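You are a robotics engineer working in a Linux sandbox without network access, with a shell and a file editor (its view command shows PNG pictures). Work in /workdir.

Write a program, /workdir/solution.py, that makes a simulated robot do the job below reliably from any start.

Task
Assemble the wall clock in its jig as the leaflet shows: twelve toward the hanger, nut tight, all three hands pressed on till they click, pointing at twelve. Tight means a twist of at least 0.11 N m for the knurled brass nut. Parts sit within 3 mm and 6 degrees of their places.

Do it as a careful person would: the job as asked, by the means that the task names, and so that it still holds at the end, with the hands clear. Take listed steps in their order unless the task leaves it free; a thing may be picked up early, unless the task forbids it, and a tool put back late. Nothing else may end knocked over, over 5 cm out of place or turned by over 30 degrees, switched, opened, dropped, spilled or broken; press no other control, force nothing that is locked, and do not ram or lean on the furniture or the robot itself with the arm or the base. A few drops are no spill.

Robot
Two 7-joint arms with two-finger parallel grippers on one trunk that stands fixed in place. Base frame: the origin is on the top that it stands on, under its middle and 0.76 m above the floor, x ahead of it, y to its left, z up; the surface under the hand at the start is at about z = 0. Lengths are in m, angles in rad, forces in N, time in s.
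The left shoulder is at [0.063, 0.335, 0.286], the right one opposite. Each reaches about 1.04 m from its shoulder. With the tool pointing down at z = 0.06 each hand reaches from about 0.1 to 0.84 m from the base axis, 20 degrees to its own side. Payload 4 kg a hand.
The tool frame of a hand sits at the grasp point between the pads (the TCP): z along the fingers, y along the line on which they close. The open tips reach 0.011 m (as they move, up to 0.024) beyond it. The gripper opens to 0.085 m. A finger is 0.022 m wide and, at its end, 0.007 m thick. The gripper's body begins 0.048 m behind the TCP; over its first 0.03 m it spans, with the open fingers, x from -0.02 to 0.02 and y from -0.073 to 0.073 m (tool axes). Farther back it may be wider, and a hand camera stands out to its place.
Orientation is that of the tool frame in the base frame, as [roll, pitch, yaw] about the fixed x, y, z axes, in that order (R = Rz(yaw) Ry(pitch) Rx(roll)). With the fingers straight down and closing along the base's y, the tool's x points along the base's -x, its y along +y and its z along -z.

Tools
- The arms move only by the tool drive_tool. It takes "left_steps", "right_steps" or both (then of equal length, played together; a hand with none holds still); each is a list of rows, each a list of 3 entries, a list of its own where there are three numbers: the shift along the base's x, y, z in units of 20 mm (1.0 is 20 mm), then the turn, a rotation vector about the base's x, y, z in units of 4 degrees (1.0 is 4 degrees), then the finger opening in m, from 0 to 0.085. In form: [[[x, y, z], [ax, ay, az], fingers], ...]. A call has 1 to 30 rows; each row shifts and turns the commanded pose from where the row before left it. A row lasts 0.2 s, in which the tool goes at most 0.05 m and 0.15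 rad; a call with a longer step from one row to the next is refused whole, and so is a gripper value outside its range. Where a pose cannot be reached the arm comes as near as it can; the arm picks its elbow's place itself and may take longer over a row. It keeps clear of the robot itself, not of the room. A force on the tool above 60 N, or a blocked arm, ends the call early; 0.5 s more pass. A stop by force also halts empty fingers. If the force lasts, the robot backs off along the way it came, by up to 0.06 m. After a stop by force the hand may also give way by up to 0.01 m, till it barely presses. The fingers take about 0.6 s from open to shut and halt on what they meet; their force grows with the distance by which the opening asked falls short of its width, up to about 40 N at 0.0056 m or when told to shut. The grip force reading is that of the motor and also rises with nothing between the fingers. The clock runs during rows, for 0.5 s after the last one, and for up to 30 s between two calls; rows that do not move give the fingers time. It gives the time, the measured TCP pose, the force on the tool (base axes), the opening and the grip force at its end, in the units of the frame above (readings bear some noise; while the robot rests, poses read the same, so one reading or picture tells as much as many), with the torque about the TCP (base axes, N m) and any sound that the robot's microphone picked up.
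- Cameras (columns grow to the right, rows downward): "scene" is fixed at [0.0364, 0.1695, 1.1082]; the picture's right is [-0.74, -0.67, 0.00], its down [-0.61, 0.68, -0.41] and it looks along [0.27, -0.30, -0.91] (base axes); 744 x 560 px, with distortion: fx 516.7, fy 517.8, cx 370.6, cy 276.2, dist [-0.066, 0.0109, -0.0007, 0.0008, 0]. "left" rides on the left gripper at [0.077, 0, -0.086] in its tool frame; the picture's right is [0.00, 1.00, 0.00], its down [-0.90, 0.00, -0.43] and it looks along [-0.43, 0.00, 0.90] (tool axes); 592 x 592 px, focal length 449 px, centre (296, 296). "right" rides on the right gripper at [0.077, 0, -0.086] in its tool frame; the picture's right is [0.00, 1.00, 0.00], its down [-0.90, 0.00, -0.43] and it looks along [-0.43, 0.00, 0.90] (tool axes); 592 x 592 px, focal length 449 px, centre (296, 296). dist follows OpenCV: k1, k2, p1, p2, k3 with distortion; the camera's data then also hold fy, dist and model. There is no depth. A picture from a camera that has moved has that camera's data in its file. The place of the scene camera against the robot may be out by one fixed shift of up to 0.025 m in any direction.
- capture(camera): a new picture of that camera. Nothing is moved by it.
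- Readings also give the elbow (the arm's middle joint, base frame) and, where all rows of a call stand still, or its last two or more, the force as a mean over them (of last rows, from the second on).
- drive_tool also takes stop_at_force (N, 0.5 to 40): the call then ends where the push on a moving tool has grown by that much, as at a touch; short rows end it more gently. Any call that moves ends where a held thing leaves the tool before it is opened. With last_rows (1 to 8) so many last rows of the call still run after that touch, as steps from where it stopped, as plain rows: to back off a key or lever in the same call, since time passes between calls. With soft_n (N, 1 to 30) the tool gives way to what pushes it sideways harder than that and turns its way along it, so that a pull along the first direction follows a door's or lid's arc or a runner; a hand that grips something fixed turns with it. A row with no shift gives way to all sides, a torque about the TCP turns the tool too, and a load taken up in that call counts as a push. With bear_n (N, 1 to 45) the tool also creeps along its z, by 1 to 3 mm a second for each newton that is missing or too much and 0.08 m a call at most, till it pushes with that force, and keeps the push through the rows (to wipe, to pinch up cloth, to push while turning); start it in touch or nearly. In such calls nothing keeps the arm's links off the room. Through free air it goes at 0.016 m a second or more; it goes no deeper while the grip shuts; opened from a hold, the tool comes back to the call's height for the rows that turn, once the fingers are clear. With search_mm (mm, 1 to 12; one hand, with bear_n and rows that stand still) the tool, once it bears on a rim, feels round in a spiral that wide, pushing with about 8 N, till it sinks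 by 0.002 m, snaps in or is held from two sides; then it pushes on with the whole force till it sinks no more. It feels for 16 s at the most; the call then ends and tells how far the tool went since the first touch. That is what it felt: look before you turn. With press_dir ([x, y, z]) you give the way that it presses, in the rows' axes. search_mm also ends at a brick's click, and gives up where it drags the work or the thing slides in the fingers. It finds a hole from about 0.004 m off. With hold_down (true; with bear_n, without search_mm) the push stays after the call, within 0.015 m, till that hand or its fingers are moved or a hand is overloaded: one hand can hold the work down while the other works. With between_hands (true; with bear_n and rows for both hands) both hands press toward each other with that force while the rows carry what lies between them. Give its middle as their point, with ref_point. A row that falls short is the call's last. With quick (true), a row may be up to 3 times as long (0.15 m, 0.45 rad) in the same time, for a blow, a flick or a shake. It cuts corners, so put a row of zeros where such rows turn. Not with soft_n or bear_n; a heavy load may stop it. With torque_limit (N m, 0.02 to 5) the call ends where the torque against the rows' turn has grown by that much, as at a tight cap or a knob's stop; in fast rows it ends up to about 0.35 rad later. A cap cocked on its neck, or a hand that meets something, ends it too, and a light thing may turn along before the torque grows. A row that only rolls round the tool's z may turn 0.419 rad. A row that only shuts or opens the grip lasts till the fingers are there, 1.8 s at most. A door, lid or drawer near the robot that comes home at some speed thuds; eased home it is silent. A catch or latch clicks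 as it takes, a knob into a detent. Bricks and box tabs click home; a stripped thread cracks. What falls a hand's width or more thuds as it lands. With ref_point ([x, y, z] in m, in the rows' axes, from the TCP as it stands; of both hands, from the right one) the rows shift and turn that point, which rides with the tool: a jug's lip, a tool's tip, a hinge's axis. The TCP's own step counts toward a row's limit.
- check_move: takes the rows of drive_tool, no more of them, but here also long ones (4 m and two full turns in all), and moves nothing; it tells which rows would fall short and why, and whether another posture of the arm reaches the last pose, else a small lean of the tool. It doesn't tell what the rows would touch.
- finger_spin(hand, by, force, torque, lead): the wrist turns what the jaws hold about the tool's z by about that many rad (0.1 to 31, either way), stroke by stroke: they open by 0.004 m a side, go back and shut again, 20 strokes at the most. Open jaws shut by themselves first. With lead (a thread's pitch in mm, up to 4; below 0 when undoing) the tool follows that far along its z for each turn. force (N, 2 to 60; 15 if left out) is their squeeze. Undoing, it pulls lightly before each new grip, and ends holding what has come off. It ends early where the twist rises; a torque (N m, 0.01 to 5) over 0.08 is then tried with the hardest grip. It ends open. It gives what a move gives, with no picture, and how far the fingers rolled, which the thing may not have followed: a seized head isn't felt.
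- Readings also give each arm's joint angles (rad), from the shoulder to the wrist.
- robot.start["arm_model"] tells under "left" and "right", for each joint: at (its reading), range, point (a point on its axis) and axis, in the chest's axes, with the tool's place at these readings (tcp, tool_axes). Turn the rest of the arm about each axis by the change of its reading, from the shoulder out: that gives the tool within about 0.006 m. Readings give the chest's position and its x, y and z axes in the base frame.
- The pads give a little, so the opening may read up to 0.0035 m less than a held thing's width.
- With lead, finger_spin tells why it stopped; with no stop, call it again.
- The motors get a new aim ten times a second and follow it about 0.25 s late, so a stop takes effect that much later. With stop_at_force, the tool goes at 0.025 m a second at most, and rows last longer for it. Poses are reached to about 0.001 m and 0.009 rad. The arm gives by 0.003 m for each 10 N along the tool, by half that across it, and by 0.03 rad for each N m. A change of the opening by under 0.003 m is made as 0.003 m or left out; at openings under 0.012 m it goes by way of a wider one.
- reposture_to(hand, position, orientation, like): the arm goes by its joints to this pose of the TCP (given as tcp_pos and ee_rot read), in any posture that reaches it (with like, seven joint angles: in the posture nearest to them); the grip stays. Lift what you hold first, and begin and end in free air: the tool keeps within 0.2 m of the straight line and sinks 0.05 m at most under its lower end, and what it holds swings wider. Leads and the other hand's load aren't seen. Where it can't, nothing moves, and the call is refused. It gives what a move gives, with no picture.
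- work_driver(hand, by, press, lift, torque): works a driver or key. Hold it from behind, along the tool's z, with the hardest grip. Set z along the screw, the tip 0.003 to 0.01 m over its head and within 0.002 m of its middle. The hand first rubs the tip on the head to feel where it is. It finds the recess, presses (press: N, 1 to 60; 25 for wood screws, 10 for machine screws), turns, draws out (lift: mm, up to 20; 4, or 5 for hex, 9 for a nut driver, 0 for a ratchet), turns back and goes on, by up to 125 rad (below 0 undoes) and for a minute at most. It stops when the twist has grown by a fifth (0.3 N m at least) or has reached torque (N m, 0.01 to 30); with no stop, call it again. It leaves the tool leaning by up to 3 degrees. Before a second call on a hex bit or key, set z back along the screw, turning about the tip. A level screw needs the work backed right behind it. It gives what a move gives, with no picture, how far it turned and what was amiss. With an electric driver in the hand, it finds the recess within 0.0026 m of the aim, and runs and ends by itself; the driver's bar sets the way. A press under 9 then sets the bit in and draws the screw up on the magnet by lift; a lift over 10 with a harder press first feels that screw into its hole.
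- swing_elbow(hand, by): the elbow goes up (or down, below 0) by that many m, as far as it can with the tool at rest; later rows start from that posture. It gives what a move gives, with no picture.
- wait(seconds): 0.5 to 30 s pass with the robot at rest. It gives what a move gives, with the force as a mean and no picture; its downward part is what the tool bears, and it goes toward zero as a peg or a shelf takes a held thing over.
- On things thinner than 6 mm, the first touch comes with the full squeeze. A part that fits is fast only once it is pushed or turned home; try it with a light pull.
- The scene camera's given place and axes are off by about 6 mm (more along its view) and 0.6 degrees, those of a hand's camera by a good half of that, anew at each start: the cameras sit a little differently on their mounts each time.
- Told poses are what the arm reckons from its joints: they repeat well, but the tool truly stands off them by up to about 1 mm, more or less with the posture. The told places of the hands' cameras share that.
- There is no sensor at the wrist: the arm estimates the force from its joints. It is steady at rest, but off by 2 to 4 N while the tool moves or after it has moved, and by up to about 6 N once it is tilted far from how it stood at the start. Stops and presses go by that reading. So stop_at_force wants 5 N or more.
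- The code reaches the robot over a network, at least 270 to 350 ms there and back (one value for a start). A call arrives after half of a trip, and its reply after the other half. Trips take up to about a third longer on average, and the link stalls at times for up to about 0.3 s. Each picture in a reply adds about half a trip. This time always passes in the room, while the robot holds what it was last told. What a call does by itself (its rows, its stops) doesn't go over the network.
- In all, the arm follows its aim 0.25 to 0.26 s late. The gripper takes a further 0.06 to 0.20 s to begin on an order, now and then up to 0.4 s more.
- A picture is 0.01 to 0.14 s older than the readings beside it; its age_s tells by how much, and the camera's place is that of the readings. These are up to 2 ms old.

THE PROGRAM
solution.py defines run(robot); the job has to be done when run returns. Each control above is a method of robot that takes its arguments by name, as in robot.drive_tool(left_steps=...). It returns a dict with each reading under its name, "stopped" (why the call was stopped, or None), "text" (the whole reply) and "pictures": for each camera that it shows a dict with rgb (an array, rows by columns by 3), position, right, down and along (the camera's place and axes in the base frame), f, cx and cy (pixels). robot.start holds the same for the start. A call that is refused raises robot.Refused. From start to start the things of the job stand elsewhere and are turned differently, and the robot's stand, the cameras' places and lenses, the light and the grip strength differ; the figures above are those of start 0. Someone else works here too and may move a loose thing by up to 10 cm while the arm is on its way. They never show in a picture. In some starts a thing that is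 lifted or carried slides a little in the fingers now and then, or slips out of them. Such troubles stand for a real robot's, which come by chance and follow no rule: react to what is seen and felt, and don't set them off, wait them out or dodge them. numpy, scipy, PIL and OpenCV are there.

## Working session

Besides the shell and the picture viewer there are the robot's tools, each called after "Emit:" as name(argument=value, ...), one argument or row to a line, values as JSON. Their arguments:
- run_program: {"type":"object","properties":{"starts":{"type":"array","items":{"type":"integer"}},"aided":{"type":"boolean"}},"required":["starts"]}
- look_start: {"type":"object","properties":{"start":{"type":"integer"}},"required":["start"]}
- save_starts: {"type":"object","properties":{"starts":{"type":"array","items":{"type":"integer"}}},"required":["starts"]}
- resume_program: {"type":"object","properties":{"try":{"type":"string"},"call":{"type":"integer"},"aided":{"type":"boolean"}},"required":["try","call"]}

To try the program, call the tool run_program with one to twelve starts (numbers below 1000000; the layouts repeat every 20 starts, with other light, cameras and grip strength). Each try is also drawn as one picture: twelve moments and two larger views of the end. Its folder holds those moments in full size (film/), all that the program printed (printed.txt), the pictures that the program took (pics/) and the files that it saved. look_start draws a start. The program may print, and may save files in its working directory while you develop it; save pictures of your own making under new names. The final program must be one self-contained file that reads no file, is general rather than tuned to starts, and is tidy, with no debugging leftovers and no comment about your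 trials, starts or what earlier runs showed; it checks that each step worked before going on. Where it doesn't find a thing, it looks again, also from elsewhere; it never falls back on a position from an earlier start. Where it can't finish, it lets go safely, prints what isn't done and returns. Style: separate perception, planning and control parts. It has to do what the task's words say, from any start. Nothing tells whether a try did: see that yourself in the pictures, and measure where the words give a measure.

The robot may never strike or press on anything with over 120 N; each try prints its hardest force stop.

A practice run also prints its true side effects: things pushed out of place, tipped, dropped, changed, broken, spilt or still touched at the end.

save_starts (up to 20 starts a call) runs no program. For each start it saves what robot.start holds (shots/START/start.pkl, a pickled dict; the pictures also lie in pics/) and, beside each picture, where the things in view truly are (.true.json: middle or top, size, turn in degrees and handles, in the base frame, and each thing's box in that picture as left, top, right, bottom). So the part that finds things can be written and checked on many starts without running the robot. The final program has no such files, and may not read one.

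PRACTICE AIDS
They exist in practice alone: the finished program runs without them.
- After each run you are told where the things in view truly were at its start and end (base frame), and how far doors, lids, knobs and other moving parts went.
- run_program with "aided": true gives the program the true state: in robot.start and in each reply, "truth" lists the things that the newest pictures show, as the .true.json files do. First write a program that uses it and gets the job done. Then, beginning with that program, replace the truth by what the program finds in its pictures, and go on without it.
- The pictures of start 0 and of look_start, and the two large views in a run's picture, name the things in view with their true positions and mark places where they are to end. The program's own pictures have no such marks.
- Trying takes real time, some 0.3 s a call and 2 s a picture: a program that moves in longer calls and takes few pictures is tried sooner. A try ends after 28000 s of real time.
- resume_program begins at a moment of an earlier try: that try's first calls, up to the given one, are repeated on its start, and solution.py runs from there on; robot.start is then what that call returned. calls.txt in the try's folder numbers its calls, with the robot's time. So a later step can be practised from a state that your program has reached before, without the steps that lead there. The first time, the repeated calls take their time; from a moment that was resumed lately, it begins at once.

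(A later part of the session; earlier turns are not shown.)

```bash
cd /workdir; cat src/e_control.py
```

```text
# ======================================================================================
# Control: the arms
# ======================================================================================

class Setback(Exception):
    """A step went wrong, and the part has to be looked for again."""


def read_pose(reply, side):
    pose = shift(*1000 * np.array(reply[side + "_tcp_pos"]))
    pose[:3, :3] = Rotation.from_euler("xyz", reply[side + "_ee_rot"]).as_matrix()
    return pose


class Arm:
    """One arm with its gripper."""

    def __init__(self, robot, side):
        self.robot, self.side = robot, side
        self.reply = robot.start
        self.opening = FULL_OPENING
        self.aim = read_pose(self.reply, side)  # the pose last commanded
        self.clicks = 0                         # how many have been heard
        self.settled = False                    # at rest in free air after a move long enough to be followed

    @property
    def pose(self):
        return read_pose(self.reply, self.side)

    @property
    def width(self):
        return 1000 * self.reply[self.side + "_width"]

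    def reposture(self, pose, joints):
        """Go to a pose by the joints, in the posture nearest to the given one."""
        angles = Rotation.from_matrix(pose[:3, :3]).as_euler("xyz")
        self.reply = self.robot.reposture_to(hand=self.side, position=(pose[:3, 3] / 1000).tolist(),
                                             orientation=angles.tolist(), like=[float(q) for q in joints])
        self.aim, self.settled = self.pose, False

    def drive(self, steps, **options):
        """Play steps as rows; returns why the robot stopped early, or None."""
        for first in range(0, len(steps), 30):
            batch = steps[first:first + 30]
            rows = [[(s[:3] / 20).tolist(), (s[3:] / (4 * DEGREE)).tolist(), self.opening / 1000] for s in batch]
            self.reply = self.robot.drive_tool(**{self.side + "_steps": rows}, **options)
            self.clicks += sum(line.startswith("heard") and ("snap" in line or "click" in line)
                               for line in self.reply["text"].splitlines())
            for step in batch:
                self.aim = nudged(self.aim, step)
            if self.reply["stopped"]:
                return self.reply["stopped"]
        return None

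    def steps_through(self, path, stride):
        steps = []
        for start, end in zip([self.aim, *path], path):
            step = step_between(start, end)
            count = int(np.ceil(max(np.linalg.norm(step[:3]) / stride, np.linalg.norm(step[3:]) / 0.14) - 0.01))
            steps += [step / max(count, 1)] * count
        return steps or [np.zeros(6)]

    def follow(self, path, stride):
        """Go through poses in free air, by so many mm a row at most."""
        steps = self.steps_through(path, stride)
        stopped = self.drive(steps)
        miss = step_between(self.aim, self.pose)
        if stopped or np.linalg.norm(miss[:3]) > 5 or np.linalg.norm(miss[3:]) > 0.05:
            self.aim = self.pose
            raise Setback(stopped or "the arm fell short")
        self.settled = np.linalg.norm(steps[-1][:3]) > 2

    def feel(self, goal, force, stride=3.0):
        """Go straight toward a pose till something is touched; returns how far short of it the tool is."""
        way = unit(goal[:3, 3] - self.aim[:3, 3])
        stopped = self.drive(self.steps_through([goal], stride), stop_at_force=force)
        short = (goal[:3, 3] - self.pose[:3, 3]) @ way
        self.settled = False
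        if stopped:
            self.aim = shift(*-short * way) @ goal
        return short

    def grip(self, opening):
        self.opening = float(np.clip(opening, 0, FULL_OPENING))
        self.drive([np.zeros(6)] * 2)
        if 0 < self.opening < 12:
            self.opening = self.width


class WorkingArm(Arm):
    """The left arm. Its poses are reckoned from the hand camera's told place, the steadier reading."""
    HOME = tool_pose((250, 80, 320), 0)
    HOME_JOINTS = (0.8, 0.2, 0, 1.6, 0, 1.3, 2.3)

    def __init__(self, robot):
        super().__init__(robot, "left")
        self.datum = 0.0        # added to heights so that they agree with the board's top as felt
        self.offsets = []       # from the tool's own reading to the one by the camera

    @property
    def pose(self):
        offset = np.mean(self.offsets, axis=0) if self.offsets else np.zeros(3)
        return shift(*offset) @ shift(z=self.datum) @ super().pose

    @property
    def at_ease(self):
        """Whether the joints are still about as at home, with the elbow up and the wrist not wound round."""
        joints = self.reply["left_joint angles"]
        winding = joints[6] + bearing_and_lean(self.pose)[0] - self.HOME_JOINTS[6]
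        return joints[1] > 0 and abs(joints[2]) < 0.7 and abs(winding) < 1.5

    def set_datum(self, change):
        self.datum += change
        self.aim = shift(z=change) @ self.aim

    def photograph(self, camera):
        picture = self.robot.capture(camera="left")["pictures"]["left"]
        told = shift(*1000 * np.array(picture["position"]))
        told[:3, :3] = Rotation.from_matrix(np.c_[picture["right"], picture["down"], picture["along"]]).as_matrix()
        tool = told @ inverse(CAMERA_MOUNT)
        if self.settled or not self.offsets:
            self.offsets.append(tool[:3, 3] - read_pose(self.reply, "left")[:3, 3])
            gain = 0.3 if len(self.offsets) > 1 else 1.0
            self.aim = nudged(self.aim, gain * step_between(self.aim, shift(z=self.datum) @ tool))
            self.settled = False
        return View(picture, shift(z=self.datum) @ tool, self.width, camera)

    def go_home(self):
        """Go straight up clear of the work, and from there by the joints to the home posture."""
        if self.aim[2, 3] < 230:
            self.drive(self.steps_through([shift(z=230 - self.aim[2, 3]) @ self.aim], 30))
        self.reposture(self.HOME, self.HOME_JOINTS)

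    def ease(self):
        if not self.at_ease:
            self.go_home()

    def wipe(self, way, force):
        """Go along a surface, pressing on it."""
        self.drive(self.steps_through([shift(*way) @ self.aim], 3), bear_n=force)
        self.aim, self.settled = self.pose, False

    def screw(self, angle, pitch, torque):
        """Turn what is between the jaws; returns whether the twist rose to the torque."""
        self.reply = self.robot.finger_spin(hand="left", by=angle, lead=pitch, torque=torque)
        self.aim, self.opening, self.settled = self.pose, self.width, False
        return "twist" in (self.reply["stopped"] or "")



class HelpingArm(Arm):
    """The right arm, which waits out of the way unless a clock hand has to be turned over."""
    DRAWN_IN = np.array([0.1, -0.15, 0, 1.6, 0, 1.95, -0.5])    # joint angles; clear of the furniture
    REACHING = np.array([0.45, 0.3, 0.15, 2.45, -1.55, 0.75, -0.55])

    def __init__(self, robot):
        super().__init__(robot, "right")
        self.stowed_joints = joints = np.array(robot.start["right_joint angles"])
        joints[1:6] = 0.1 * np.sign(joints[1]), joints[0] - 0.12, 1.0, 0.0, 1.55

    def pose_at(self, joints):
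        start = self.robot.start
        model = start["arm_model"][self.side]
        pose = shift(*1000 * np.array(model["tcp"]))
        pose[:3, :3] = np.array(model["tool_axes"]).T
        for axis, point, change in reversed(list(zip(model["axis"], model["point"], joints - model["at"]))):
            pivot = shift(*1000 * np.array(point))
            pose = pivot @ turn(*change * np.array(axis)) @ inverse(pivot) @ pose
        chest = shift(*1000 * np.array(start["chest position"]))
        chest[:3, :3] = np.array(start["chest axes"]).T
        return chest @ pose

    def take_posture(self, joints):
        self.reposture(self.pose_at(joints), joints)

    def reach(self, pose, roll):
        """Go to a pose, rolled about its z. This is by the joints, as rows would swing the elbow outward."""
        self.reposture(pose @ turn(z=roll), self.REACHING - np.r_[np.zeros(6), roll])

    def roll(self, angle):
        if self.drive([np.r_[0, 0, 0, self.aim[:3, 2] * angle / 10]] * 10):
            raise Setback("the other hand was stopped")

    def stow(self):
        self.take_posture(self.stowed_joints)
```

```bash
cd /workdir; sed -n 1,330p src/f_job.py
```

```text
# ======================================================================================
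# The job: looking, handling, and the leaflet's steps with their checks
# ======================================================================================

SEEN = 0.27                 # the match from which a thing counts as seen
BORNE_OUT = 0.2             # the same, where touch has told already where it is
NUT_TORQUE = 0.16           # N m; more than is asked, as the wrist's reading of it is rough
THREAD_PITCH = 1.0
AIM_OFFSETS = [(0, 0), (0, 0), (0.7, 0), (-0.7, 0), (0, 0.7), (0, -0.7), (1.5, 0), (-1.5, 0),
               (0.8, 1.2), (-0.8, -1.2), (-0.8, 1.2), (0.8, -1.2), (2.4, 0), (-2.4, 0)]


class Lookout:
    """Takes the camera to where things are, and keeps the scene up to date."""

    def __init__(self, arm):
        self.arm = arm
        self.camera = Camera()
        self.scene = None
        self.shapes = {part: part.shape for part in PARTS}
        self.views = []         # those in which a part was last found

    def look(self):
        return self.arm.photograph(self.camera)

    def travel(self, goal, opening):
        """Move the empty hand, well clear of everything."""
        points = np.r_[gripper_points(self.arm.opening), gripper_points(opening)]
        route = plan_route(self.arm.aim, goal, points, self.scene.relief(), 16)
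        if route[0][2, 3] > self.arm.aim[2, 3] + 3:
            self.arm.follow(route[:1], 30)
        self.arm.opening = opening
        self.arm.follow(route, 36)

    def look_at(self, target, height, bearing=0.0, slant=14.0):
        goal = viewpoint(self.camera, np.array(target), height, bearing * DEGREE, slant * DEGREE)
        goal = self.scene.intrusion(goal) @ goal
        rise = self.scene.relief().overlap(apply(goal, gripper_points(FULL_OPENING)), 16) + 12
        self.travel(shift(z=max(rise, 0)) @ goal, FULL_OPENING)
        return self.look()

    def survey(self):
        """Find the jig and the parts, and calibrate the camera and the tool's height on the way."""
        self.scene = scene = Scene(self.find_jig())
        scene.poses = {part: scene.board @ shift(*part.peg) for part in PARTS}
        self.touch_board()
        views = self.calibrate()
        self.arm.ease()
        self.measure_movement()
        dial = scan(DIAL.shape, views[0], scene.poses[DIAL][:3, 3], 20, [np.eye(4)], 0.8, 1)[0]
        dial = fit(DIAL.shape, dial, views, (2, 2, 2, 1, 1), 1.5).pose
        mark = twelve_mark_shape()
        twelve = fit(mark, turned_to_match(mark, dial, views[:2]), views, (0.01, 0.01, 0.01, 0.01, 5))
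        if twelve.score < SEEN:
            raise Trouble("the dial's twelve was not found")
        scene.poses[DIAL] = twelve.pose
        self.shapes[DIAL] = printed_dial(views[0], twelve.pose)
        self.camera.cast = colour_cast(views[0], twelve.pose)
        tray = self.look_at(apply(scene.board, (0, -190, 10)), 260)
        outline = Shape(spacing=6).edge(rectangle(*BOARD_HALF), 0, 1, 1)
        scene.board = level(fit(outline, scene.movement, [views[0], tray], (0.3, 0.3, 0.1, 0.01, 2), 6).pose)
        scene.poses.update({part: scene.board @ shift(*part.peg) for part in PARTS if part is not DIAL})

    def find_jig(self):
        for x, y in [(0, 0), (0, -150), (0, 150), (90, 0), (-70, 0)]:
            if x or y:
                self.arm.follow([shift(x, y) @ self.arm.HOME], 36)
            view = self.look()
            movement = locate_movement(view, (view.pose[0, 3] + 100, view.pose[1, 3], BOARD_TOP))
            if movement.score > 0.4:
                return shift(z=BOARD_TOP - movement.pose[2, 3]) @ level(movement.pose)
        raise Trouble("the movement was not found")

    def follow_jig(self):
        """Look whether the board has been moved, with all that is on it; returns whether it has."""
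        scene = self.scene
        view = self.look_at(apply(scene.movement, (0, 0, 20)), 330)
        if scene.mounted(DIAL):
            before = scene.poses[DIAL]
            found = self.identify(DIAL, [view], before[:3, 3], 110, False)
        else:
            before, found = scene.movement, locate_movement(view, scene.movement[:3, 3])
        if found.score < 0.4 or np.linalg.norm((found.pose - before)[:2, 3]) < 5:
            return False
        scene.move_all(shift(z=before[2, 3] - found.pose[2, 3]) @ level(found.pose) @ inverse(level(before)))
        self.measure_shaft()
        return True

    def touch_board(self):
        """Feel the board's top beside the jig with the shut fingers, as the datum for all heights."""
        touch = tool_pose(apply(self.scene.board, (10, -80, finger_reach(0))), 0)
        self.travel(shift(z=30) @ touch, 0)
        for start, stride in [(10, 3), (4, 1)]:
            self.arm.follow([shift(z=start) @ touch], 10)
            short = self.arm.feel(shift(z=-12) @ touch, 5, stride)
            if short < 1:
                raise Trouble("the board is not where it was seen")
            self.arm.set_datum(12 - short)
        self.arm.follow([shift(z=30) @ touch], 10)

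    def calibrate(self):
        """Look at the dial from several sides till the views agree; returns them."""
        for _ in range(3):
            dial = next(self.candidates(DIAL, self.scene.poses[DIAL][:3, 3], 0.4), None)
            if dial is None:
                raise Trouble("the dial was not found")
            face = shift(*dial.pose[:3, 3]) @ shift(z=5)
            self.scene.poses[DIAL] = level(dial.pose)
            views = [self.look_at(face[:3, 3], *stance) for stance in
                     [(230, 10, 11), (165, 15, 4), (165, 0, 24), (165, 60, 22), (165, 110, 8), (230, 130, 20)]]
            face, disagreement = calibrate(self.camera, views, face)
            if disagreement < 0.2:
                self.scene.poses[DIAL] = face @ shift(z=-5)
                return views
            self.camera.mount = CAMERA_MOUNT
        raise Trouble("the camera could not be calibrated")

    def measure_movement(self):
        """Place the shaft and the hanger exactly; their known height settles the camera's."""
        scene, shape = self.scene, movement_shape(body=False)
        target = apply(scene.movement, (8, 0, 25))
        views = [self.look_at(target, 140, *stance) for stance in [(90, 27), (45, 0), (0, 27)]]
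        guesses = [shift(*guess[:2, 3], BOARD_TOP + z) @ turn(z=heading(scene.movement))
                   for guess in scan(movement_shape(body=True), views[1], scene.movement[:3, 3], 20,
                                     [turn(z=heading(scene.movement))], 0.8, 1) for z in range(-12, 13, 3)]
        found = best_of([fit(shape, guess, views, (5, 5, 3, 0.01, 3)) for guess in guesses])
        if found.score < SEEN:
            raise Trouble("the shaft was not found")
        correction = shift(z=BOARD_TOP - found.pose[2, 3])
        self.camera.mount = inverse(correction) @ self.camera.mount
        scene.poses[DIAL] = correction @ scene.poses[DIAL]
        scene.board = scene.movement = correction @ level(found.pose)

    def measure_shaft(self):
        """Look at the shaft from two sides and place it anew: the movement has some play in the jig."""
        scene, above = self.scene, self.scene.stack_height()
        views = [self.look_at(apply(scene.movement, (0, 0, 35)), 125, bearing, 30) for bearing in (90, 0)]
        if above < HOUR.seat + HOUR.height + 1:
            shape = shaft_shape(above)
            found = best_of([fit(shape, scene.movement @ shift(x, y), views, (1.5, 1.5, 0.3, 0.01, 0.01), 0.8)
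                             for x, y in itertools.product((-0.8, 0, 0.8), repeat=2)])
            if found.score > BORNE_OUT:
                scene.movement = shift(*(found.pose - scene.movement)[:2, 3]) @ scene.movement
        if scene.mounted(DIAL):
            dial, shape = scene.poses[DIAL], self.shapes[DIAL]
            found = best_of([fit(shape, dial @ turn(z=a * DEGREE), views, (1, 1, 1, 2, 3)) for a in (0, -4, 4, -8, 8)])
            if found.score < SEEN + 0.1:
                found = best_of([found, fit(shape, turned_to_match(shape, dial, views), views, (1, 1, 1, 2, 3))])
            if found.score > SEEN:
                scene.poses[DIAL] = found.pose
        return views

    def identify(self, part, views, centre, radius, thorough):
        found = recognise(part, views, np.array(centre), radius, thorough)
        if self.shapes[part] is part.shape:
            return found
        shape = self.shapes[part]
        return fit(shape, turned_to_match(shape, found.pose, views), views, (3, 3, 3, 3, 3))

    def confirm(self, part, pose, views):
        """The best fit of a part about where it is believed to be."""
        guesses = [pose @ shift(*s) for s in [(0, 0, 0), (0, 0, 2.5), (0, 0, -2.5), (2, 0, 0), (-2, 0, 0)]]
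        if part is NUT:
            guesses += [pose @ shift(z=z) for z in (-5, 5)]
        if part.kind == "hand":
            guesses += [pose @ turn(0, 6 * DEGREE, a * DEGREE) for a in (-5, 0, 5)]
        play = (2, 2, 0.7, 2, 6) if len(views) == 1 else (2, 2, 2, 4, 6)
        return best_of([fit(self.shapes[part], guess, views, play, 2.5) for guess in guesses])

    def inspect(self, part, place):
        """Look closely at a place from three sides; gives the part's likeliest pose there, and the views."""
        height = 260 if part is DIAL else 170
        views = [self.look_at(place, height, *stance) for stance in [(150, 24), (60, 24), (0, 9)]]
        found = self.identify(part, views, place, 45 if part.kind == "hand" else 20, True)
        if not self.scene.on_shaft(found.pose):
            sinkage = self.scene.relief(without=part).sinkage(part, found.pose)
            if abs(sinkage) < 3:
                found.pose = shift(z=sinkage) @ found.pose
            elif abs(sinkage) > 5:
                found.score *= 0.7
        return found, views

    def candidates(self, part, near, least):
        """Sightings that may be the part, from round a place and then from further and further off."""
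        scene = self.scene
        spots = apply(scene.board, [(x, y, 10) for x in (0, -120, 100) for y in range(-300, 301, 150)])
        spots = sorted(spots, key=lambda spot: np.linalg.norm(spot - near))
        for bearing, spot in [(0, near), (90, near), (170, near), *itertools.product([0], spots)]:
            self.arm.ease()
            view = self.look_at((*spot[:2], BOARD_TOP + 10), 330 if part is DIAL else 260, bearing)
            relief, sightings = scene.relief(without=part), []
            for x, y in [(0, 0)] if part is DIAL else itertools.product((-45, 45), (-90, 0, 90)):
                centre = apply(turn(z=bearing * DEGREE), (x, y, 0)) + spot
                centre[2] = BOARD_TOP + 10 if relief.floor(centre) > BOARD_TOP - 1 else 10
                sightings.append(self.identify(part, [view], centre, 110 if part is DIAL else 50, False))
            sightings.sort(key=lambda sighting: -sighting.score)
            yield from (sighting for sighting in sightings[:2] if sighting.score > least)

    def search(self, part):
        """Look for a lost part; gives it, and the views that show it."""
        near, tried = self.scene.last_seen[part], []
        for candidate in self.candidates(part, near, BORNE_OUT):
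            place = part.middle(candidate.pose)
            if any(np.linalg.norm((place - other)[:2]) < 15 for other in tried):
                continue
            found, views = self.inspect(part, place)
            if found.score > SEEN:
                return found, views
            tried.append(place)
            if len(tried) == 10:
                break
        raise Trouble(f"the {part.name} was not found")

    def find(self, part):
        """Bring a part's pose in the scene up to date."""
        scene = self.scene
        if part in scene.poses:
            pose = scene.poses[part]
            if scene.mounted(part):
                views, least = self.measure_shaft(), BORNE_OUT
            else:
                views, least = [self.look_at(part.middle(pose), 230 if part is DIAL else 150)], SEEN + 0.1
            found = self.confirm(part, pose, views)
            if found.score > least:
                scene.poses[part], self.views = found.pose, views
                return
            if self.follow_jig():
                self.find(part)
                return
            scene.lose(part, part.middle(pose))
        found, self.views = self.search(part)
        scene.poses[part] = found.pose

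    def still_there(self, part):
        """Refine the pose of the part just found with one more view; returns whether that bears it out."""
        pose, view = self.scene.poses[part], self.look()
        found = self.confirm(part, pose, [*self.views, view])
        least = 0.1 if self.scene.mounted(part) else BORNE_OUT
        if np.linalg.norm((found.pose - pose)[:3, 3]) > 3 or match(self.shapes[part], found.pose, [view]) < least:
            self.scene.lose(part, part.middle(pose))
            return False
        self.scene.poses[part] = found.pose
        return True

    def check_held(self, part, held):
        """Where a held part is in the tool's frame now: it may have slid in the fingers."""
        view, shape = self.look(), self.shapes[part]
        found = fit(shape, view.tool @ held, [view], (1.0, 1.0, 0.4, 2.5, 4), 1.5)
        slid = best_of([fit(shape, view.tool @ nudged(held, np.r_[x, 0, 0, 0, pitch * DEGREE, 0]), [view],
                            (3, 1.0, 1.5, 8, 4))
                        for x in (-7, -3.5, 0, 3.5, 7) for pitch in (-16, 0, 16)])
        if slid.score > 1.5 * found.score + 0.03:
            found = slid
        return inverse(view.tool) @ found.pose if found.score > BORNE_OUT else held


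@dataclass
class Load:
    """What is in the fingers."""
    part: Part
    held: np.ndarray        # its pose in the tool's frame
    width: float

    def points(self):
        """Points on it and on the gripper, in the tool's frame."""
        skin = self.part.shape.skin[::11 if self.part is DIAL else 3]
        return np.r_[gripper_points(self.width), apply(self.held, skin)]


class Assembler:
    """Carries out the leaflet's steps."""

    def __init__(self, robot):
        self.arm = WorkingArm(robot)
        self.helper = HelpingArm(robot)
        self.eyes = Lookout(self.arm)
        self.load = None
        self.failed_grasps = []
        self.fastened = set()   # the nut once it is tight, and the hands that have clicked
        self.clicks_counted = 0
        self.done = []

    @property
    def scene(self):
        return self.eyes.scene

    def assemble(self):
        self.helper.stow()
        self.arm.go_home()
        self.eyes.survey()
        for part in PARTS:
            self.fit_part(part)
            self.done.append(part)

    def fit_part(self, part):
        """Look where the part is and take the next step from there, till it is seen to be fitted."""
        upset = False
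        for _ in range(20):
            try:
                if upset:
                    self.recover()
                upset = False
                self.arm.ease()
                self.eyes.find(part)
                step = self.next_step(part)
                if step is None:
                    return
                step(part)
            except Setback as setback:
                print(f"{part.name}: {setback}; trying again")
                upset = True
        raise Trouble(f"the {part.name} could not be fitted")

    def next_step(self, part):
        scene, fastened = self.scene, part in self.fastened
        needs_fastening = part is NUT or part.kind == "hand"
        if not scene.mounted(part) or scene.rise(part) > (part.slack if needs_fastening else 2.5):
            return self.bring
        if part is NUT:
            twist = scene.skew(DIAL) if fastened else scene.twist(DIAL)
        else:
            twist = scene.twist(part)
        if abs(twist) > (4 if fastened else 2.5) * DEGREE:
            return self.straighten_dial if part is NUT else self.straighten
        if needs_fastening and (not fastened or scene.rise(part) > 1.5):
            return self.tighten_nut if part is NUT else self.press_hand
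        return None

    # ---- Handling
```

```bash
cd /workdir; sed -n 331,600p src/f_job.py
```

```text
    def holding(self):
        return self.load is not None and self.arm.width > max(self.load.width - 2.5, 1.0)

    def require_hold(self):
        if not self.holding():
            raise Setback("it left the fingers")

    def drag_clear(self, part, tool, way):
        """Press on a part with the shut fingers and slide it along."""
        arm, scene = self.arm, self.scene
        self.eyes.travel(shift(z=20) @ tool, 0)
        arm.feel(shift(z=-4) @ tool, 5)
        scene.lose(part, part.middle(scene.poses[part]) + way)
        arm.wipe(way, 8)
        arm.go_home()
        self.failed_grasps.clear()

    def take_hold(self, part):
        """Close the fingers on a part, after a last look from just over it."""
        arm, scene = self.arm, self.scene
        pose = scene.poses[part]
        grasp = plan_grasp(scene, part, pose, self.failed_grasps)
        if (grasp is None or len(self.failed_grasps) > 1) and part is not DIAL and not scene.mounted(part):
            drag = plan_drag(scene, part, pose)
            if drag:
                self.drag_clear(part, *drag)
                raise Setback("it had to be drawn into the open")
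        if grasp is None:
            scene.lose(part, part.middle(pose))
            raise Setback("it lies where the fingers can't get at it")
        self.eyes.travel(grasp.tool @ shift(z=-part.height - 14), grasp.opening)
        if not self.eyes.still_there(part):
            raise Setback("it is no longer where it was")
        self.failed_grasps.append(grasp.tool)
        grasp.tool = shift(*apply(scene.poses[part], grasp.site) - apply(pose, grasp.site)) @ grasp.tool
        arm.follow([grasp.tool @ shift(z=-part.height - 7)], 8)
        if arm.feel(grasp.tool, 5) > grasp.spare + 1:
            raise Setback("the fingers met something")
        grasp.tool = arm.pose
        arm.grip(part.width - 4 if part is GASKET and not grasp.by_faces else 0)
        if not max(grasp.width - 3.5, 0.6) < arm.width < grasp.width + 3.5:
            raise Setback("the fingers missed it")
        self.load = Load(part, gripped(grasp, scene.poses.pop(part)), arm.width)

    def lift(self):
        """Draw the held part slowly up off whatever it sits on."""
        rise = self.scene.relief().overlap(apply(self.arm.aim, self.load.points()), 2)
        self.arm.follow([shift(z=max(rise, 0) + 3) @ self.arm.aim], 5)
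        self.require_hold()

    def carry(self, goal, via=()):
        self.arm.follow(plan_route(self.arm.aim, goal, self.load.points(), self.scene.relief(), 7, via, low=True), 12)
        self.require_hold()

    def review_hold(self):
        """Look at the part in the fingers; returns whether it has slid there."""
        load, before = self.load, self.load.held
        load.held = self.eyes.check_held(load.part, before)
        if np.linalg.norm((load.held - before)[:3, 3]) > 2.5:   # what lies under it may mislead: look again beside that
            self.arm.follow([shift(z=8) @ self.arm.aim, shift(0, -25, 8) @ self.arm.aim], 8)
            self.require_hold()
            load.held = self.eyes.check_held(load.part, before)
        return np.linalg.norm((load.held - before)[:3, 3]) > 1.2

    def bring(self, part):
        """Take a part to the shaft or, where the grip is unfit for that, to the board for a better one."""
        self.fastened.discard(part)
        self.clicks_counted = self.arm.clicks
        self.take_hold(part)
        self.lift()
        self.failed_grasps.clear()
        self.review_hold()
        handover = plan_handover(part, self.load.held)
        if handover:
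            self.turn_over(handover)
            self.review_hold()
        if self.thread_on():
            self.release()
        else:
            self.set_down()
            self.eyes.measure_shaft()

    def thread_on(self):
        """Take the held part down over the shaft, feeling round for it; returns whether it went on."""
        arm, scene, load = self.arm, self.scene, self.load
        hover = shift(z=SHAFT_TOP + 6 - load.part.seat)
        goal = mounting_pose(scene, load.part, load.held)
        if goal is None:
            return False
        self.carry(hover @ goal, lane(scene, load.part, arm.aim[:3, 3]))
        misses = 0
        for _ in range(len(AIM_OFFSETS) + 4):
            if self.review_hold():
                misses = 0
            goal = mounting_pose(scene, load.part, load.held)
            if goal is None or misses == len(AIM_OFFSETS):
                break
            goal = shift(*AIM_OFFSETS[misses]) @ goal
            if np.linalg.norm(step_between(arm.aim, hover @ goal)) > 0.3:
                arm.follow([shift(z=-1.5) @ hover @ goal], 5)
            short = arm.feel(shift(z=0.6) @ goal, 5)
            self.require_hold()
            if short + 0.6 < load.part.slack:
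                return True
            arm.follow([hover @ goal], 6)
            self.require_hold()
            misses += 1
        return False

    def turn_over(self, plan):
        """Pass the held hand's blade to the other arm, which rolls it upright, and take its hub back."""
        arm, helper, load = self.arm, self.helper, self.load
        self.carry(plan.offer)
        roll, beside = plan.rolls[0], plan.helping @ shift(z=-70)
        helper.grip(30)
        helper.take_posture(helper.DRAWN_IN)
        helper.reach(beside, roll)
        try:
            helper.reach(plan.helping, roll)
            helper.grip(0)
            if helper.width < 0.4:
                raise Setback("the other hand missed its blade")
            arm.grip(30)
            arm.follow([arm.aim @ shift(z=-30)], 10)
            helper.roll(plan.rolls[1] - roll)
            roll = plan.rolls[1]
            arm.follow([plan.retake @ shift(z=-30), plan.retake], 10)
            arm.grip(0)
            load.held, load.width = inverse(plan.retake) @ plan.upright, load.part.width
        finally:
            helper.grip(30)
            helper.reach(beside, roll)
            helper.take_posture(helper.DRAWN_IN)
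            helper.stow()
        self.require_hold()

    def set_down(self):
        load = self.load
        goal = plan_set_down(self.scene, load.part, load.held, self.arm.aim, load.width + 8)
        if goal is None:
            raise Setback("there is no room to put it down")
        self.carry(shift(z=12) @ goal)
        self.arm.feel(shift(z=0.5) @ goal, 5)
        self.release()
        self.scene.lose(load.part, load.part.middle(self.scene.poses[load.part]))

    def release(self):
        load, self.load = self.load, None
        self.scene.poses[load.part] = self.arm.pose @ load.held
        self.arm.grip(max(load.width + 9, 15))
        self.back_off()

    def back_off(self):
        self.arm.follow([self.arm.aim @ shift(z=-22)], 10)

    def recover(self):
        """After a setback, get the fingers empty and clear, and the arm at ease."""
        arm = self.arm
        if self.holding():
            with suppress(Setback):
                self.lift()
                self.set_down()
        if self.load is not None:
            if arm.width > arm.opening + 0.8:   # it is still there, though not as it was gripped
                arm.feel(shift(z=-arm.aim[2, 3]) @ arm.aim, 5)
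            self.scene.lose(self.load.part, self.load.part.middle(arm.pose @ self.load.held))
            self.load = None
        arm.grip(max(arm.width + 6, arm.opening))
        try:
            self.back_off()
        except Setback:
            arm.go_home()

    # ---- Work on the shaft

    def straighten(self, part):
        """Turn the dial or a hand on the shaft till it points at twelve."""
        angle = -self.scene.twist(part)
        if abs(angle) > 20 * DEGREE and part not in self.fastened and self.scene.stack_height() < part.seat + 9:
            return self.bring(part)
        self.take_hold(part)
        self.arm.follow(turning_path(self.scene, self.arm.aim, np.clip(angle, -20 * DEGREE, 20 * DEGREE)), 3)
        self.release()

    def straighten_dial(self, nut):
        """Turn the dial under the nut, which is eased first if it is tight."""
        if nut in self.fastened:
            self.undo_nut(0.5)
            self.eyes.find(DIAL)
        self.straighten(DIAL)

    def reach_round_nut(self):
        self.eyes.travel(shift(z=30) @ nut_grip(self.scene), NUT.width + 12)

    def turn_nut(self, angle, torque):
        """Turn the nut from a fresh hold low round it; returns whether it resisted."""
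        self.arm.grip(NUT.width + 12)
        if self.arm.feel(shift(z=max(angle, 0) / (2 * np.pi) * THREAD_PITCH) @ nut_grip(self.scene), 5) > 4:
            raise Setback("the fingers met something")
        return self.arm.screw(angle, np.sign(angle) * THREAD_PITCH, torque)

    def leave_nut(self):
        self.arm.grip(NUT.width + 12)
        self.arm.go_home()

    def undo_nut(self, turns):
        self.fastened.discard(NUT)
        self.reach_round_nut()
        self.turn_nut(-2 * np.pi * turns, 2 * NUT_TORQUE)
        self.leave_nut()

    def tighten_nut(self, nut):
        """Screw the nut down till it resists three times in a row.

        One that jammed on the way is undone first, and one that doesn't bite is put on anew.
        """
        if nut in self.fastened:
            self.undo_nut(2)
        self.reach_round_nut()
        to_go, stops = 2 * np.pi * (max(self.scene.rise(nut), 0) / THREAD_PITCH + 1), 0
        while to_go > 0 and stops < 3:
            angle = 0.6 if stops else np.clip(to_go, 0.6, 4 * np.pi)
            stops = stops + 1 if self.turn_nut(angle, NUT_TORQUE) else 0
            to_go -= min(angle, 0.2) if stops else angle
        self.leave_nut()
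        self.scene.poses[nut] = self.scene.seat(nut)
        if stops == 3:
            self.fastened.add(nut)
            return
        self.eyes.find(nut)
        if self.scene.rise(nut) > 4.5:
            self.bring(nut)

    def press_hand(self, part):
        """Press on the hub with the fingertips, either side of the shaft, till the hand clicks."""
        arm, scene = self.arm, self.scene
        top = part.shape.skin[:, 2].max() + (2 if part is SECOND else 0)
        home = tool_pose(apply(scene.seat(part), (0, 0, top + finger_reach(8))), heading(scene.movement))
        self.eyes.travel(shift(z=SHAFT_TOP + 12 - part.seat) @ home, 20)
        arm.grip(0 if part is SECOND else 8)
        arm.feel(home, 5)
        for force in (24, 34):
            if arm.clicks == self.clicks_counted:
                arm.feel(shift(z=-force * 0.6) @ home, force, 1.0)
        if arm.clicks > self.clicks_counted:
            self.fastened.add(part)
        self.clicks_counted = arm.clicks
        arm.grip(13)
        self.back_off()

    def withdraw(self):
        """Leave the hand empty, open and well above the work."""
        if self.scene is not None:
            if self.done != PARTS:
                self.recover()
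            self.eyes.travel(tool_pose(apply(self.scene.board, (0, 0, 220)), 0), FULL_OPENING)


def run(robot):
    assembler = Assembler(robot)
    try:
        assembler.assemble()
    except (Trouble, Setback, robot.Refused) as trouble:
        print("Stopped:", trouble)
    try:
        assembler.withdraw()
    except (Setback, robot.Refused) as trouble:
        print("Could not withdraw the hand:", trouble)
    missing = [part.name for part in PARTS if part not in assembler.done]
    print("Not fitted: " + ", ".join(missing) if missing else "The clock is assembled.")
```

```bash
cd /workdir; ls runs | tail -15; cat dev/x_drop.py dev/x_flip.py dev/x_mix.py dev/tail.py dev/hooks.py; cat dev/replay.py dev/data.py
```

```text
030_start405
030_start408
030_start413
031_start500
031_start501
031_start502
031_start503
031_start504
031_start505
031_start506
031_start507
031_start508
031_start509
031_start510
031_start513

_DROPPED=set(); _carry=Assembler.carry
def _dropping(s,goal,via=()):
    part=s.load.part
    rng=np.random.default_rng(int(abs(s.arm.robot.start['left_tcp_pos'][0])*1e5+s.eyes.camera.cast[1]*0)+PARTS.index(part)+_SEED)
    if part in _DROPPED or rng.random()>_SHARE.get(part.name,1): _DROPPED.add(part); return _carry(s,goal,via)
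    _DROPPED.add(part)
    route=plan_route(s.arm.aim,goal,s.load.points(),s.scene.relief(),7,via,True); k=max(1,int(len(route)*rng.uniform(0.1,0.92)))
    steps=s.arm.steps_through(route[:k+2],12); w=s.arm.opening
    row=lambda st,o:[(st[:3]/20).tolist(),(st[3:]/(4*DEGREE)).tolist(),o/1000]
    rows=[row(st,w) for st in steps[:-2]]+[row(st,s.load.width+14) for st in steps[-2:]]
    for i in range(0,len(rows),30): s.arm.reply=s.arm.robot.drive_tool(left_steps=rows[i:i+30])
    s.arm.aim=s.arm.pose; s.arm.grip(0); s.eyes.look(); _say('DROP',part.name,'%d/%d'%(k,len(route)),'from',(s.arm.pose@s.load.held)[:3,3],_tr(part))
    s.require_hold()
Assembler.carry=_dropping
_SEED=0; _SHARE={}

_FLIPPED=set(); _thread=Assembler.thread_on
def _flipping(s):
    part=s.load.part
    if part.name not in _FLIP or part in _FLIPPED: return _thread(s)
    _FLIPPED.add(part)
    rng=np.random.default_rng(int(abs(s.arm.robot.start['left_tcp_pos'][0])*1e5)+PARTS.index(part))
    real=s.load.held; F=shift(z=BLADE_HEIGHT)@turn(x=np.pi-0.01)@shift(z=-BLADE_HEIGHT)
    s.load.held=real@F; s.turn_over(plan_handover(part,s.load.held)); s.load.held=s.load.held@F
    goal=tool_pose(apply(s.scene.board,(rng.uniform(-50,40),rng.uniform(-200,-30),0)),rng.uniform(0,3.6),rng.uniform(-0.4,0.4,2))
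    goal=shift(z=s.scene.relief().overlap(apply(goal,s.load.points()),4)+rng.uniform(3,12))@goal
    s.carry(goal); s.arm.grip(30); s.arm.grip(0); s.eyes.look(); _say('FLIP',part.name,_show(goal@s.load.held),_tr(part))
    s.require_hold()
Assembler.thread_on=_flipping
_LIMIT=[2500,1200]

_FLIP=set(); _assemble=Assembler.assemble
def _mixed(s):
    rng=np.random.default_rng(int(abs(s.arm.robot.start['left_tcp_pos'][0])*1e5+abs(s.arm.robot.start['pictures']['left']['rgb'][:9,:9].sum()))+_SEED0)
    global _SEED; _SEED=int(rng.integers(1e6))
    _SHARE.update({p.name:0 for p in PARTS})
    if rng.random()<_RINGS:
        _SHARE.update(gasket=1,dial=0.5,washer=1,nut=1); todo=PARTS[:4]
        s.tighten_nut=lambda nut:(s.fastened.add(nut),setattr(NUT,'seat',33))
    else:
        todo=[GASKET,DIAL,HOUR,MINUTE,SECOND]
        for p in PARTS[4:]:
            if rng.random()<0.3: _FLIP.add(p.name)
            else: _SHARE[p.name]=1
    s.helper.stow(); s.arm.go_home(); s.eyes.survey()
    for part in todo:
        try: s.fit_part(part); print('OK',part.name)
        except Trouble as t: print('FAILED',part.name,t); s.recover()
    s.done=PARTS
Assembler.assemble=_mixed
_LIMIT=[1300,900]; _RINGS=0.5; _SEED0=0


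# ---------------------------------------------------------------- development logging
import pickle, time, traceback
np.set_printoptions(precision=1, suppress=True, linewidth=250)
_TN={'gasket':'rubber gasket','dial':'berry clock dial','washer':'steel washer','nut':'knurled brass nut','hour hand':'hour hand','minute hand':'minute hand','second hand':'second hand'}
_HUB={'hour hand':17.5,'minute hand':28,'second hand':28.5}
_LIMIT=[1700,700]; _LOG=[]; _TRUTH={}; _CTX={'clock':0,'pics':0}
def _show(p): return '%s t%s h%.1f'%(p[:3,3],np.degrees(np.arctan2(p[:2,2],p[2,2])).round(),np.degrees(heading(p)))
import builtins; _DBG=open('dbg.txt','w')
def _say(*a): builtins.print('[%d c%d p%d]'%(_CTX['clock'],len(_LOG),_CTX['pics']),*a,file=_DBG,flush=True)
def print(*a,**k): _say('>>',*a); builtins.print(*a,**k) if 'again' not in str(a) and 'OK' not in str(a) else None
class _Spy:
    def __init__(s,r): s._r=r; s.start=r.start; s.Refused=r.Refused
    def __getattr__(s,n):
        def f(**kw):
            if _CTX['clock']>_LIMIT[0] or time.process_time()>_LIMIT[1]: raise RuntimeError('out of time')
            r=getattr(s._r,n)(**kw); keep={k:v for k,v in r.items() if k!='pictures'}
            keep['pictures']={k:dict(v,rgb=cv2.imencode('.png',v['rgb'])[1]) for k,v in (r.get('pictures') or {}).items()}
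            _CTX['pics']+=len(keep['pictures']); _CTX['clock']=r.get('clock',_CTX['clock']); _LOG.append((n,kw,keep))
            for t in r.get('truth') or []: _TRUTH[t['name']]=t
            if n=='reposture_to' and len(_LOG)>2: _say('  home',kw['hand'])
            if n!='capture':
                ex=[l for l in r['text'].split('\n') if not l.startswith(('left_','right_','chest','clock','left joints','right joints','stopped','head pan'))]
                if n=='finger_spin' and not r['stopped'] and kw['by']>12: pass
                elif ex or (r['stopped'] and 'as much as was asked' not in r['stopped']): _say('  !!',n,r['stopped'],ex,r['left_tcp_pos'],r['left_width'],np.round(r['left_joint angles'],1) if n=='finger_spin' else '')
            return r
        return f
def _wrap(owner,name,fn):
    old=getattr(owner,name) if owner is not None else globals()[name]
    def new(*a,**k):
        r=old(*a,**k)
        try: fn(r,*a,**k)
        except Exception: traceback.print_exc()
        return r
    setattr(owner,name,new) if owner is not None else globals().__setitem__(name,new)
def _tr(part):
    t=_TRUTH.get(_TN[part.name])
    if not t or 'foot_top_z' not in t: return ''
    a=np.radians(t['yaw']+90); a+=np.pi*(t['tilt']>90); c=np.array(t['centre'][:2])*1000-_HUB.get(part.name,0)*np.array([np.cos(a),np.sin(a)])
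    return ' TRUE %s z%.0f h%.0f t%s'%(c,t['foot_top_z'][0]*1000,np.degrees(wrapped(a)),t['tilt'])
_wrap(Lookout,'survey',lambda r,s:_say('survey mov',_show(s.scene.movement),'board h%.2f'%np.degrees(heading(s.scene.board)),'datum %.2f'%s.arm.datum,'mount',(s.camera.mount-CAMERA_MOUNT)[:3,3],'off',np.mean(s.arm.offsets,0),'cast',s.camera.cast*100))
_wrap(None,'calibrate',lambda r,*a:r[1]>0.1 and _say('calib %.3f'%r[1]))
_wrap(Lookout,'measure_shaft',lambda r,s:(_say('shaft %.2f %.2f'%tuple(s.scene.movement[:2,3])),s.scene.mounted(DIAL) and abs(s.scene.skew(DIAL)-_CTX.get('skew',9))>0.015 and (_CTX.update(skew=s.scene.skew(DIAL)),_say(' dial skew %.1f'%np.degrees(_CTX['skew']),_tr(DIAL)))))
_wrap(None,'plan_drag',lambda r,*a:_say(' drag',r and (r[0][:3,3],round(np.degrees(bearing_and_lean(r[0])[0])),r[1])))
_wrap(Lookout,'confirm',lambda r,s,p,pose,v:_say(' confirm',p.name,len(v),_show(r.pose)+' %.2f'%r.score,_tr(p)) if (r.score<0.45 or s.scene.on_shaft(r.pose) or len(v)>2) else None)
_wrap(Lookout,'inspect',lambda r,s,p,pl:_say(' inspect',p.name,_show(r[0].pose),'%.2f'%r[0].score,_tr(p)))
_wrap(Lookout,'check_held',lambda r,s,p,h:np.linalg.norm(step_between(h,r)*[1,1,1,20,20,20])>0.8 and _say(' held',p.name,step_between(h,r)[:3],np.degrees(step_between(h,r)[3:]),_tr(p)))
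_wrap(None,'plan_grasp',lambda r,sc,p,*a:(not r or r.cost>0.5) and _say(' grasp',p.name,r and (r.tool[:3,3],np.degrees(np.hstack(bearing_and_lean(r.tool))),'cost %.1f open %.0f spare %.1f'%(r.cost,r.opening,r.spare),r.site,r.by_faces)))
_wrap(Arm,'feel',lambda r,s,g,f,*a:r>1 and _say('  feel',f,'short %.1f'%r,'F',s.reply['left_force']))
_wrap(None,'plan_set_down',lambda r,sc,p,h,*a:r is not None and _say(' set down',_show(r@h),np.degrees(np.hstack(bearing_and_lean(r)))))
_run=run
def run(robot):
    try: _run(_Spy(robot))
    except Exception: traceback.print_exc(file=__import__('sys').stdout)
    _say('end cpu %.0f'%time.process_time())
    pickle.dump((dict(robot.start,pictures={}),_LOG),open('log.pkl','wb'))
from data import *
class End(Exception): pass
class Fake:
    class Refused(Exception): pass
    def __init__(s,run,upto=None):
        s.start,s.log=pickle.load(open(glob.glob('/workdir/runs/%s/log.pkl'%run)[0],'rb')); s.i=0; s.upto=upto or len(s.log); s.truth={}
    def __getattr__(s,n):
        def f(**kw):
            if s.i>=s.upto or s.log[s.i][0]!=n: raise End('%d %s'%(s.i,n))
            r=dict(s.log[s.i][2]); s.i+=1
            r['pictures']={k:dict(v,rgb=cv2.imdecode(v['rgb'],1)) for k,v in r['pictures'].items()}
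            for t in r.get('truth') or []: s.truth[t['name']]=t
            return r
        return f
def replay(run,upto=None,check=False):
    """Re-run the current sources on a recorded try. Returns assembler, views."""
    R=Fake(run,upto); A=S.Assembler(R); V=[]
    old=A.arm.photograph
    def ph(c):
        v=old(c); v.name='p%d c%d'%(len(V)+1,R.i); v.truth=dict(R.truth); V.append(v); return v
    A.arm.photograph=ph
    try: A.assemble()
    except (End,S.Trouble,S.Setback) as e: print('replay ended:',repr(e))
    return A,V
def views(run):
    """Calibrated views of a recorded try, whatever the sources now do after the survey."""
    R=Fake(run); A=S.Assembler(R)
    A.arm.ease=lambda: (A.arm.go_home() if any(x[0]=='reposture_to' for x in R.log[R.i:R.i+2]) else None)
    try: A.helper.stow(); A.arm.go_home(); A.eyes.survey()
    except Exception as e: print('survey',repr(e))
    V=[None]; w=85
    for i,(n,kw,r) in enumerate(R.log):
        w=r.get('left_width',w/1000)*1000
        if n=='capture':
            p=r['pictures']['left']; told=shift(*1000*np.array(p['position'])); told[:3,:3]=Rotation.from_matrix(np.c_[p['right'],p['down'],p['along']]).as_matrix()
            V.append((p,shift(z=A.arm.datum)@told@inverse(CAMERA_MOUNT),w,r.get('truth')))
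    def get(k):
        p,T,w,t=V[k]; v=View(dict(p,rgb=cv2.imdecode(p['rgb'],1)),T,w,A.eyes.camera); v.name='p%d'%k; v.truth={x['name']:x for x in t or []}; return v
    return A,get
import sys,pickle,glob,numpy as np,cv2,types
sys.path.insert(0,'/workdir/dev')
def build(parts=None):
    return ''.join(open(f).read() for f in sorted(glob.glob('/workdir/src/*.py')))
S=types.ModuleType('S'); sys.modules['S']=S; exec(compile(build(),'sol','exec'),S.__dict__)
globals().update({k:v for k,v in S.__dict__.items() if not k.startswith('__')})
np.set_printoptions(precision=2,suppress=True,linewidth=250)
import cal_test
np.set_printoptions(precision=1,suppress=True,linewidth=250)
TN={'gasket':'rubber gasket','dial':'berry clock dial','washer':'steel washer','nut':'knurled brass nut','hour hand':'hour hand','minute hand':'minute hand','second hand':'second hand'}
HUB={'hour hand':17.5,'minute hand':28,'second hand':28.5}
def truth_pose(truth,part):
    t=truth.get(TN[part.name])
    if t is None: return None
    a=np.radians(t['yaw']+90); c=np.array(t['centre'][:2])*1000-HUB.get(part.name,0)*np.array([np.cos(a),np.sin(a)])
    return shift(*c,t['foot_top_z'][0]*1000)@turn(z=a)
class Old:
    def __init__(s,run):
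        s.L,b=cal_test.load('/workdir/runs/'+run); x=cal_test.calib(s.L,'camb',verbose=False); x[:3]*=1000
        s.cam=Camera(); s.cam.mount=CAMERA_MOUNT@shift(*x[:3])@turn(*x[3:]); s.c={}; s.x=x
        s.B=np.array(s.L[0]['truth']['clock movement']['centre'][:2])*1000-[13,0]
    def rec(s,n): return s.L[n] if isinstance(n,int) else next(d for d in s.L if d['name'][3:]==n)
    def __getitem__(s,n):
        d=s.rec(n)
        if d['name'] not in s.c:
            C=d['camb'].copy(); C[:3,3]*=1000
            v=View(dict(d['pic'],rgb=cv2.imread(d['file'])[:,:,::-1]),C@inverse(CAMERA_MOUNT),d['w']*1000,s.cam); v.truth=d['truth']; v.name=d['name']; s.c[d['name']]=v
        return s.c[d['name']]
def show(pose): return '%s tilt %s hd %.1f'%(pose[:3,3],np.degrees(np.arctan2(pose[:2,2],pose[2,2])).round(1),np.degrees(heading(pose)))
def draw(v,shape,pose,size=300,half=None,gamma=0.6):
    pts,px,n,w,_=v.trace(shape,pose)
    if len(px)==0: return np.zeros((size,size,3),np.uint8)
    c=(px.min(0)+px.max(0))/2; half=half or (px.max(0)-px.min(0)).max()/2+10; k=size/2/half
    im=cv2.warpAffine((255*(v.rgb[:,:,::-1]/255)**gamma).astype(np.uint8),np.array([[-k,0,size/2+k*c[0]],[0,-k,size/2+k*c[1]]]),(size,size),flags=cv2.INTER_CUBIC)
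    st=v.edge_strength(px,n,np.array([-.6,0,.6])).max(1)
    for p,s in zip(px,st): cv2.circle(im,tuple(np.rint((size/2-k*(p-c))*16).astype(int)),14,(0,255,0) if s>0.35 else (255,0,255),-1,cv2.LINE_AA,4)
    cv2.putText(im,getattr(v,'name',''),(2,12),0,0.4,(0,255,255),1)
    return im
def sheet(ims,cols,out='/workdir/view/a.png'):
    ims=list(ims)
    while len(ims)%cols: ims.append(np.zeros_like(ims[0]))
    cv2.imwrite(out,np.vstack([np.hstack(ims[i:i+cols]) for i in range(0,len(ims),cols)]))
```

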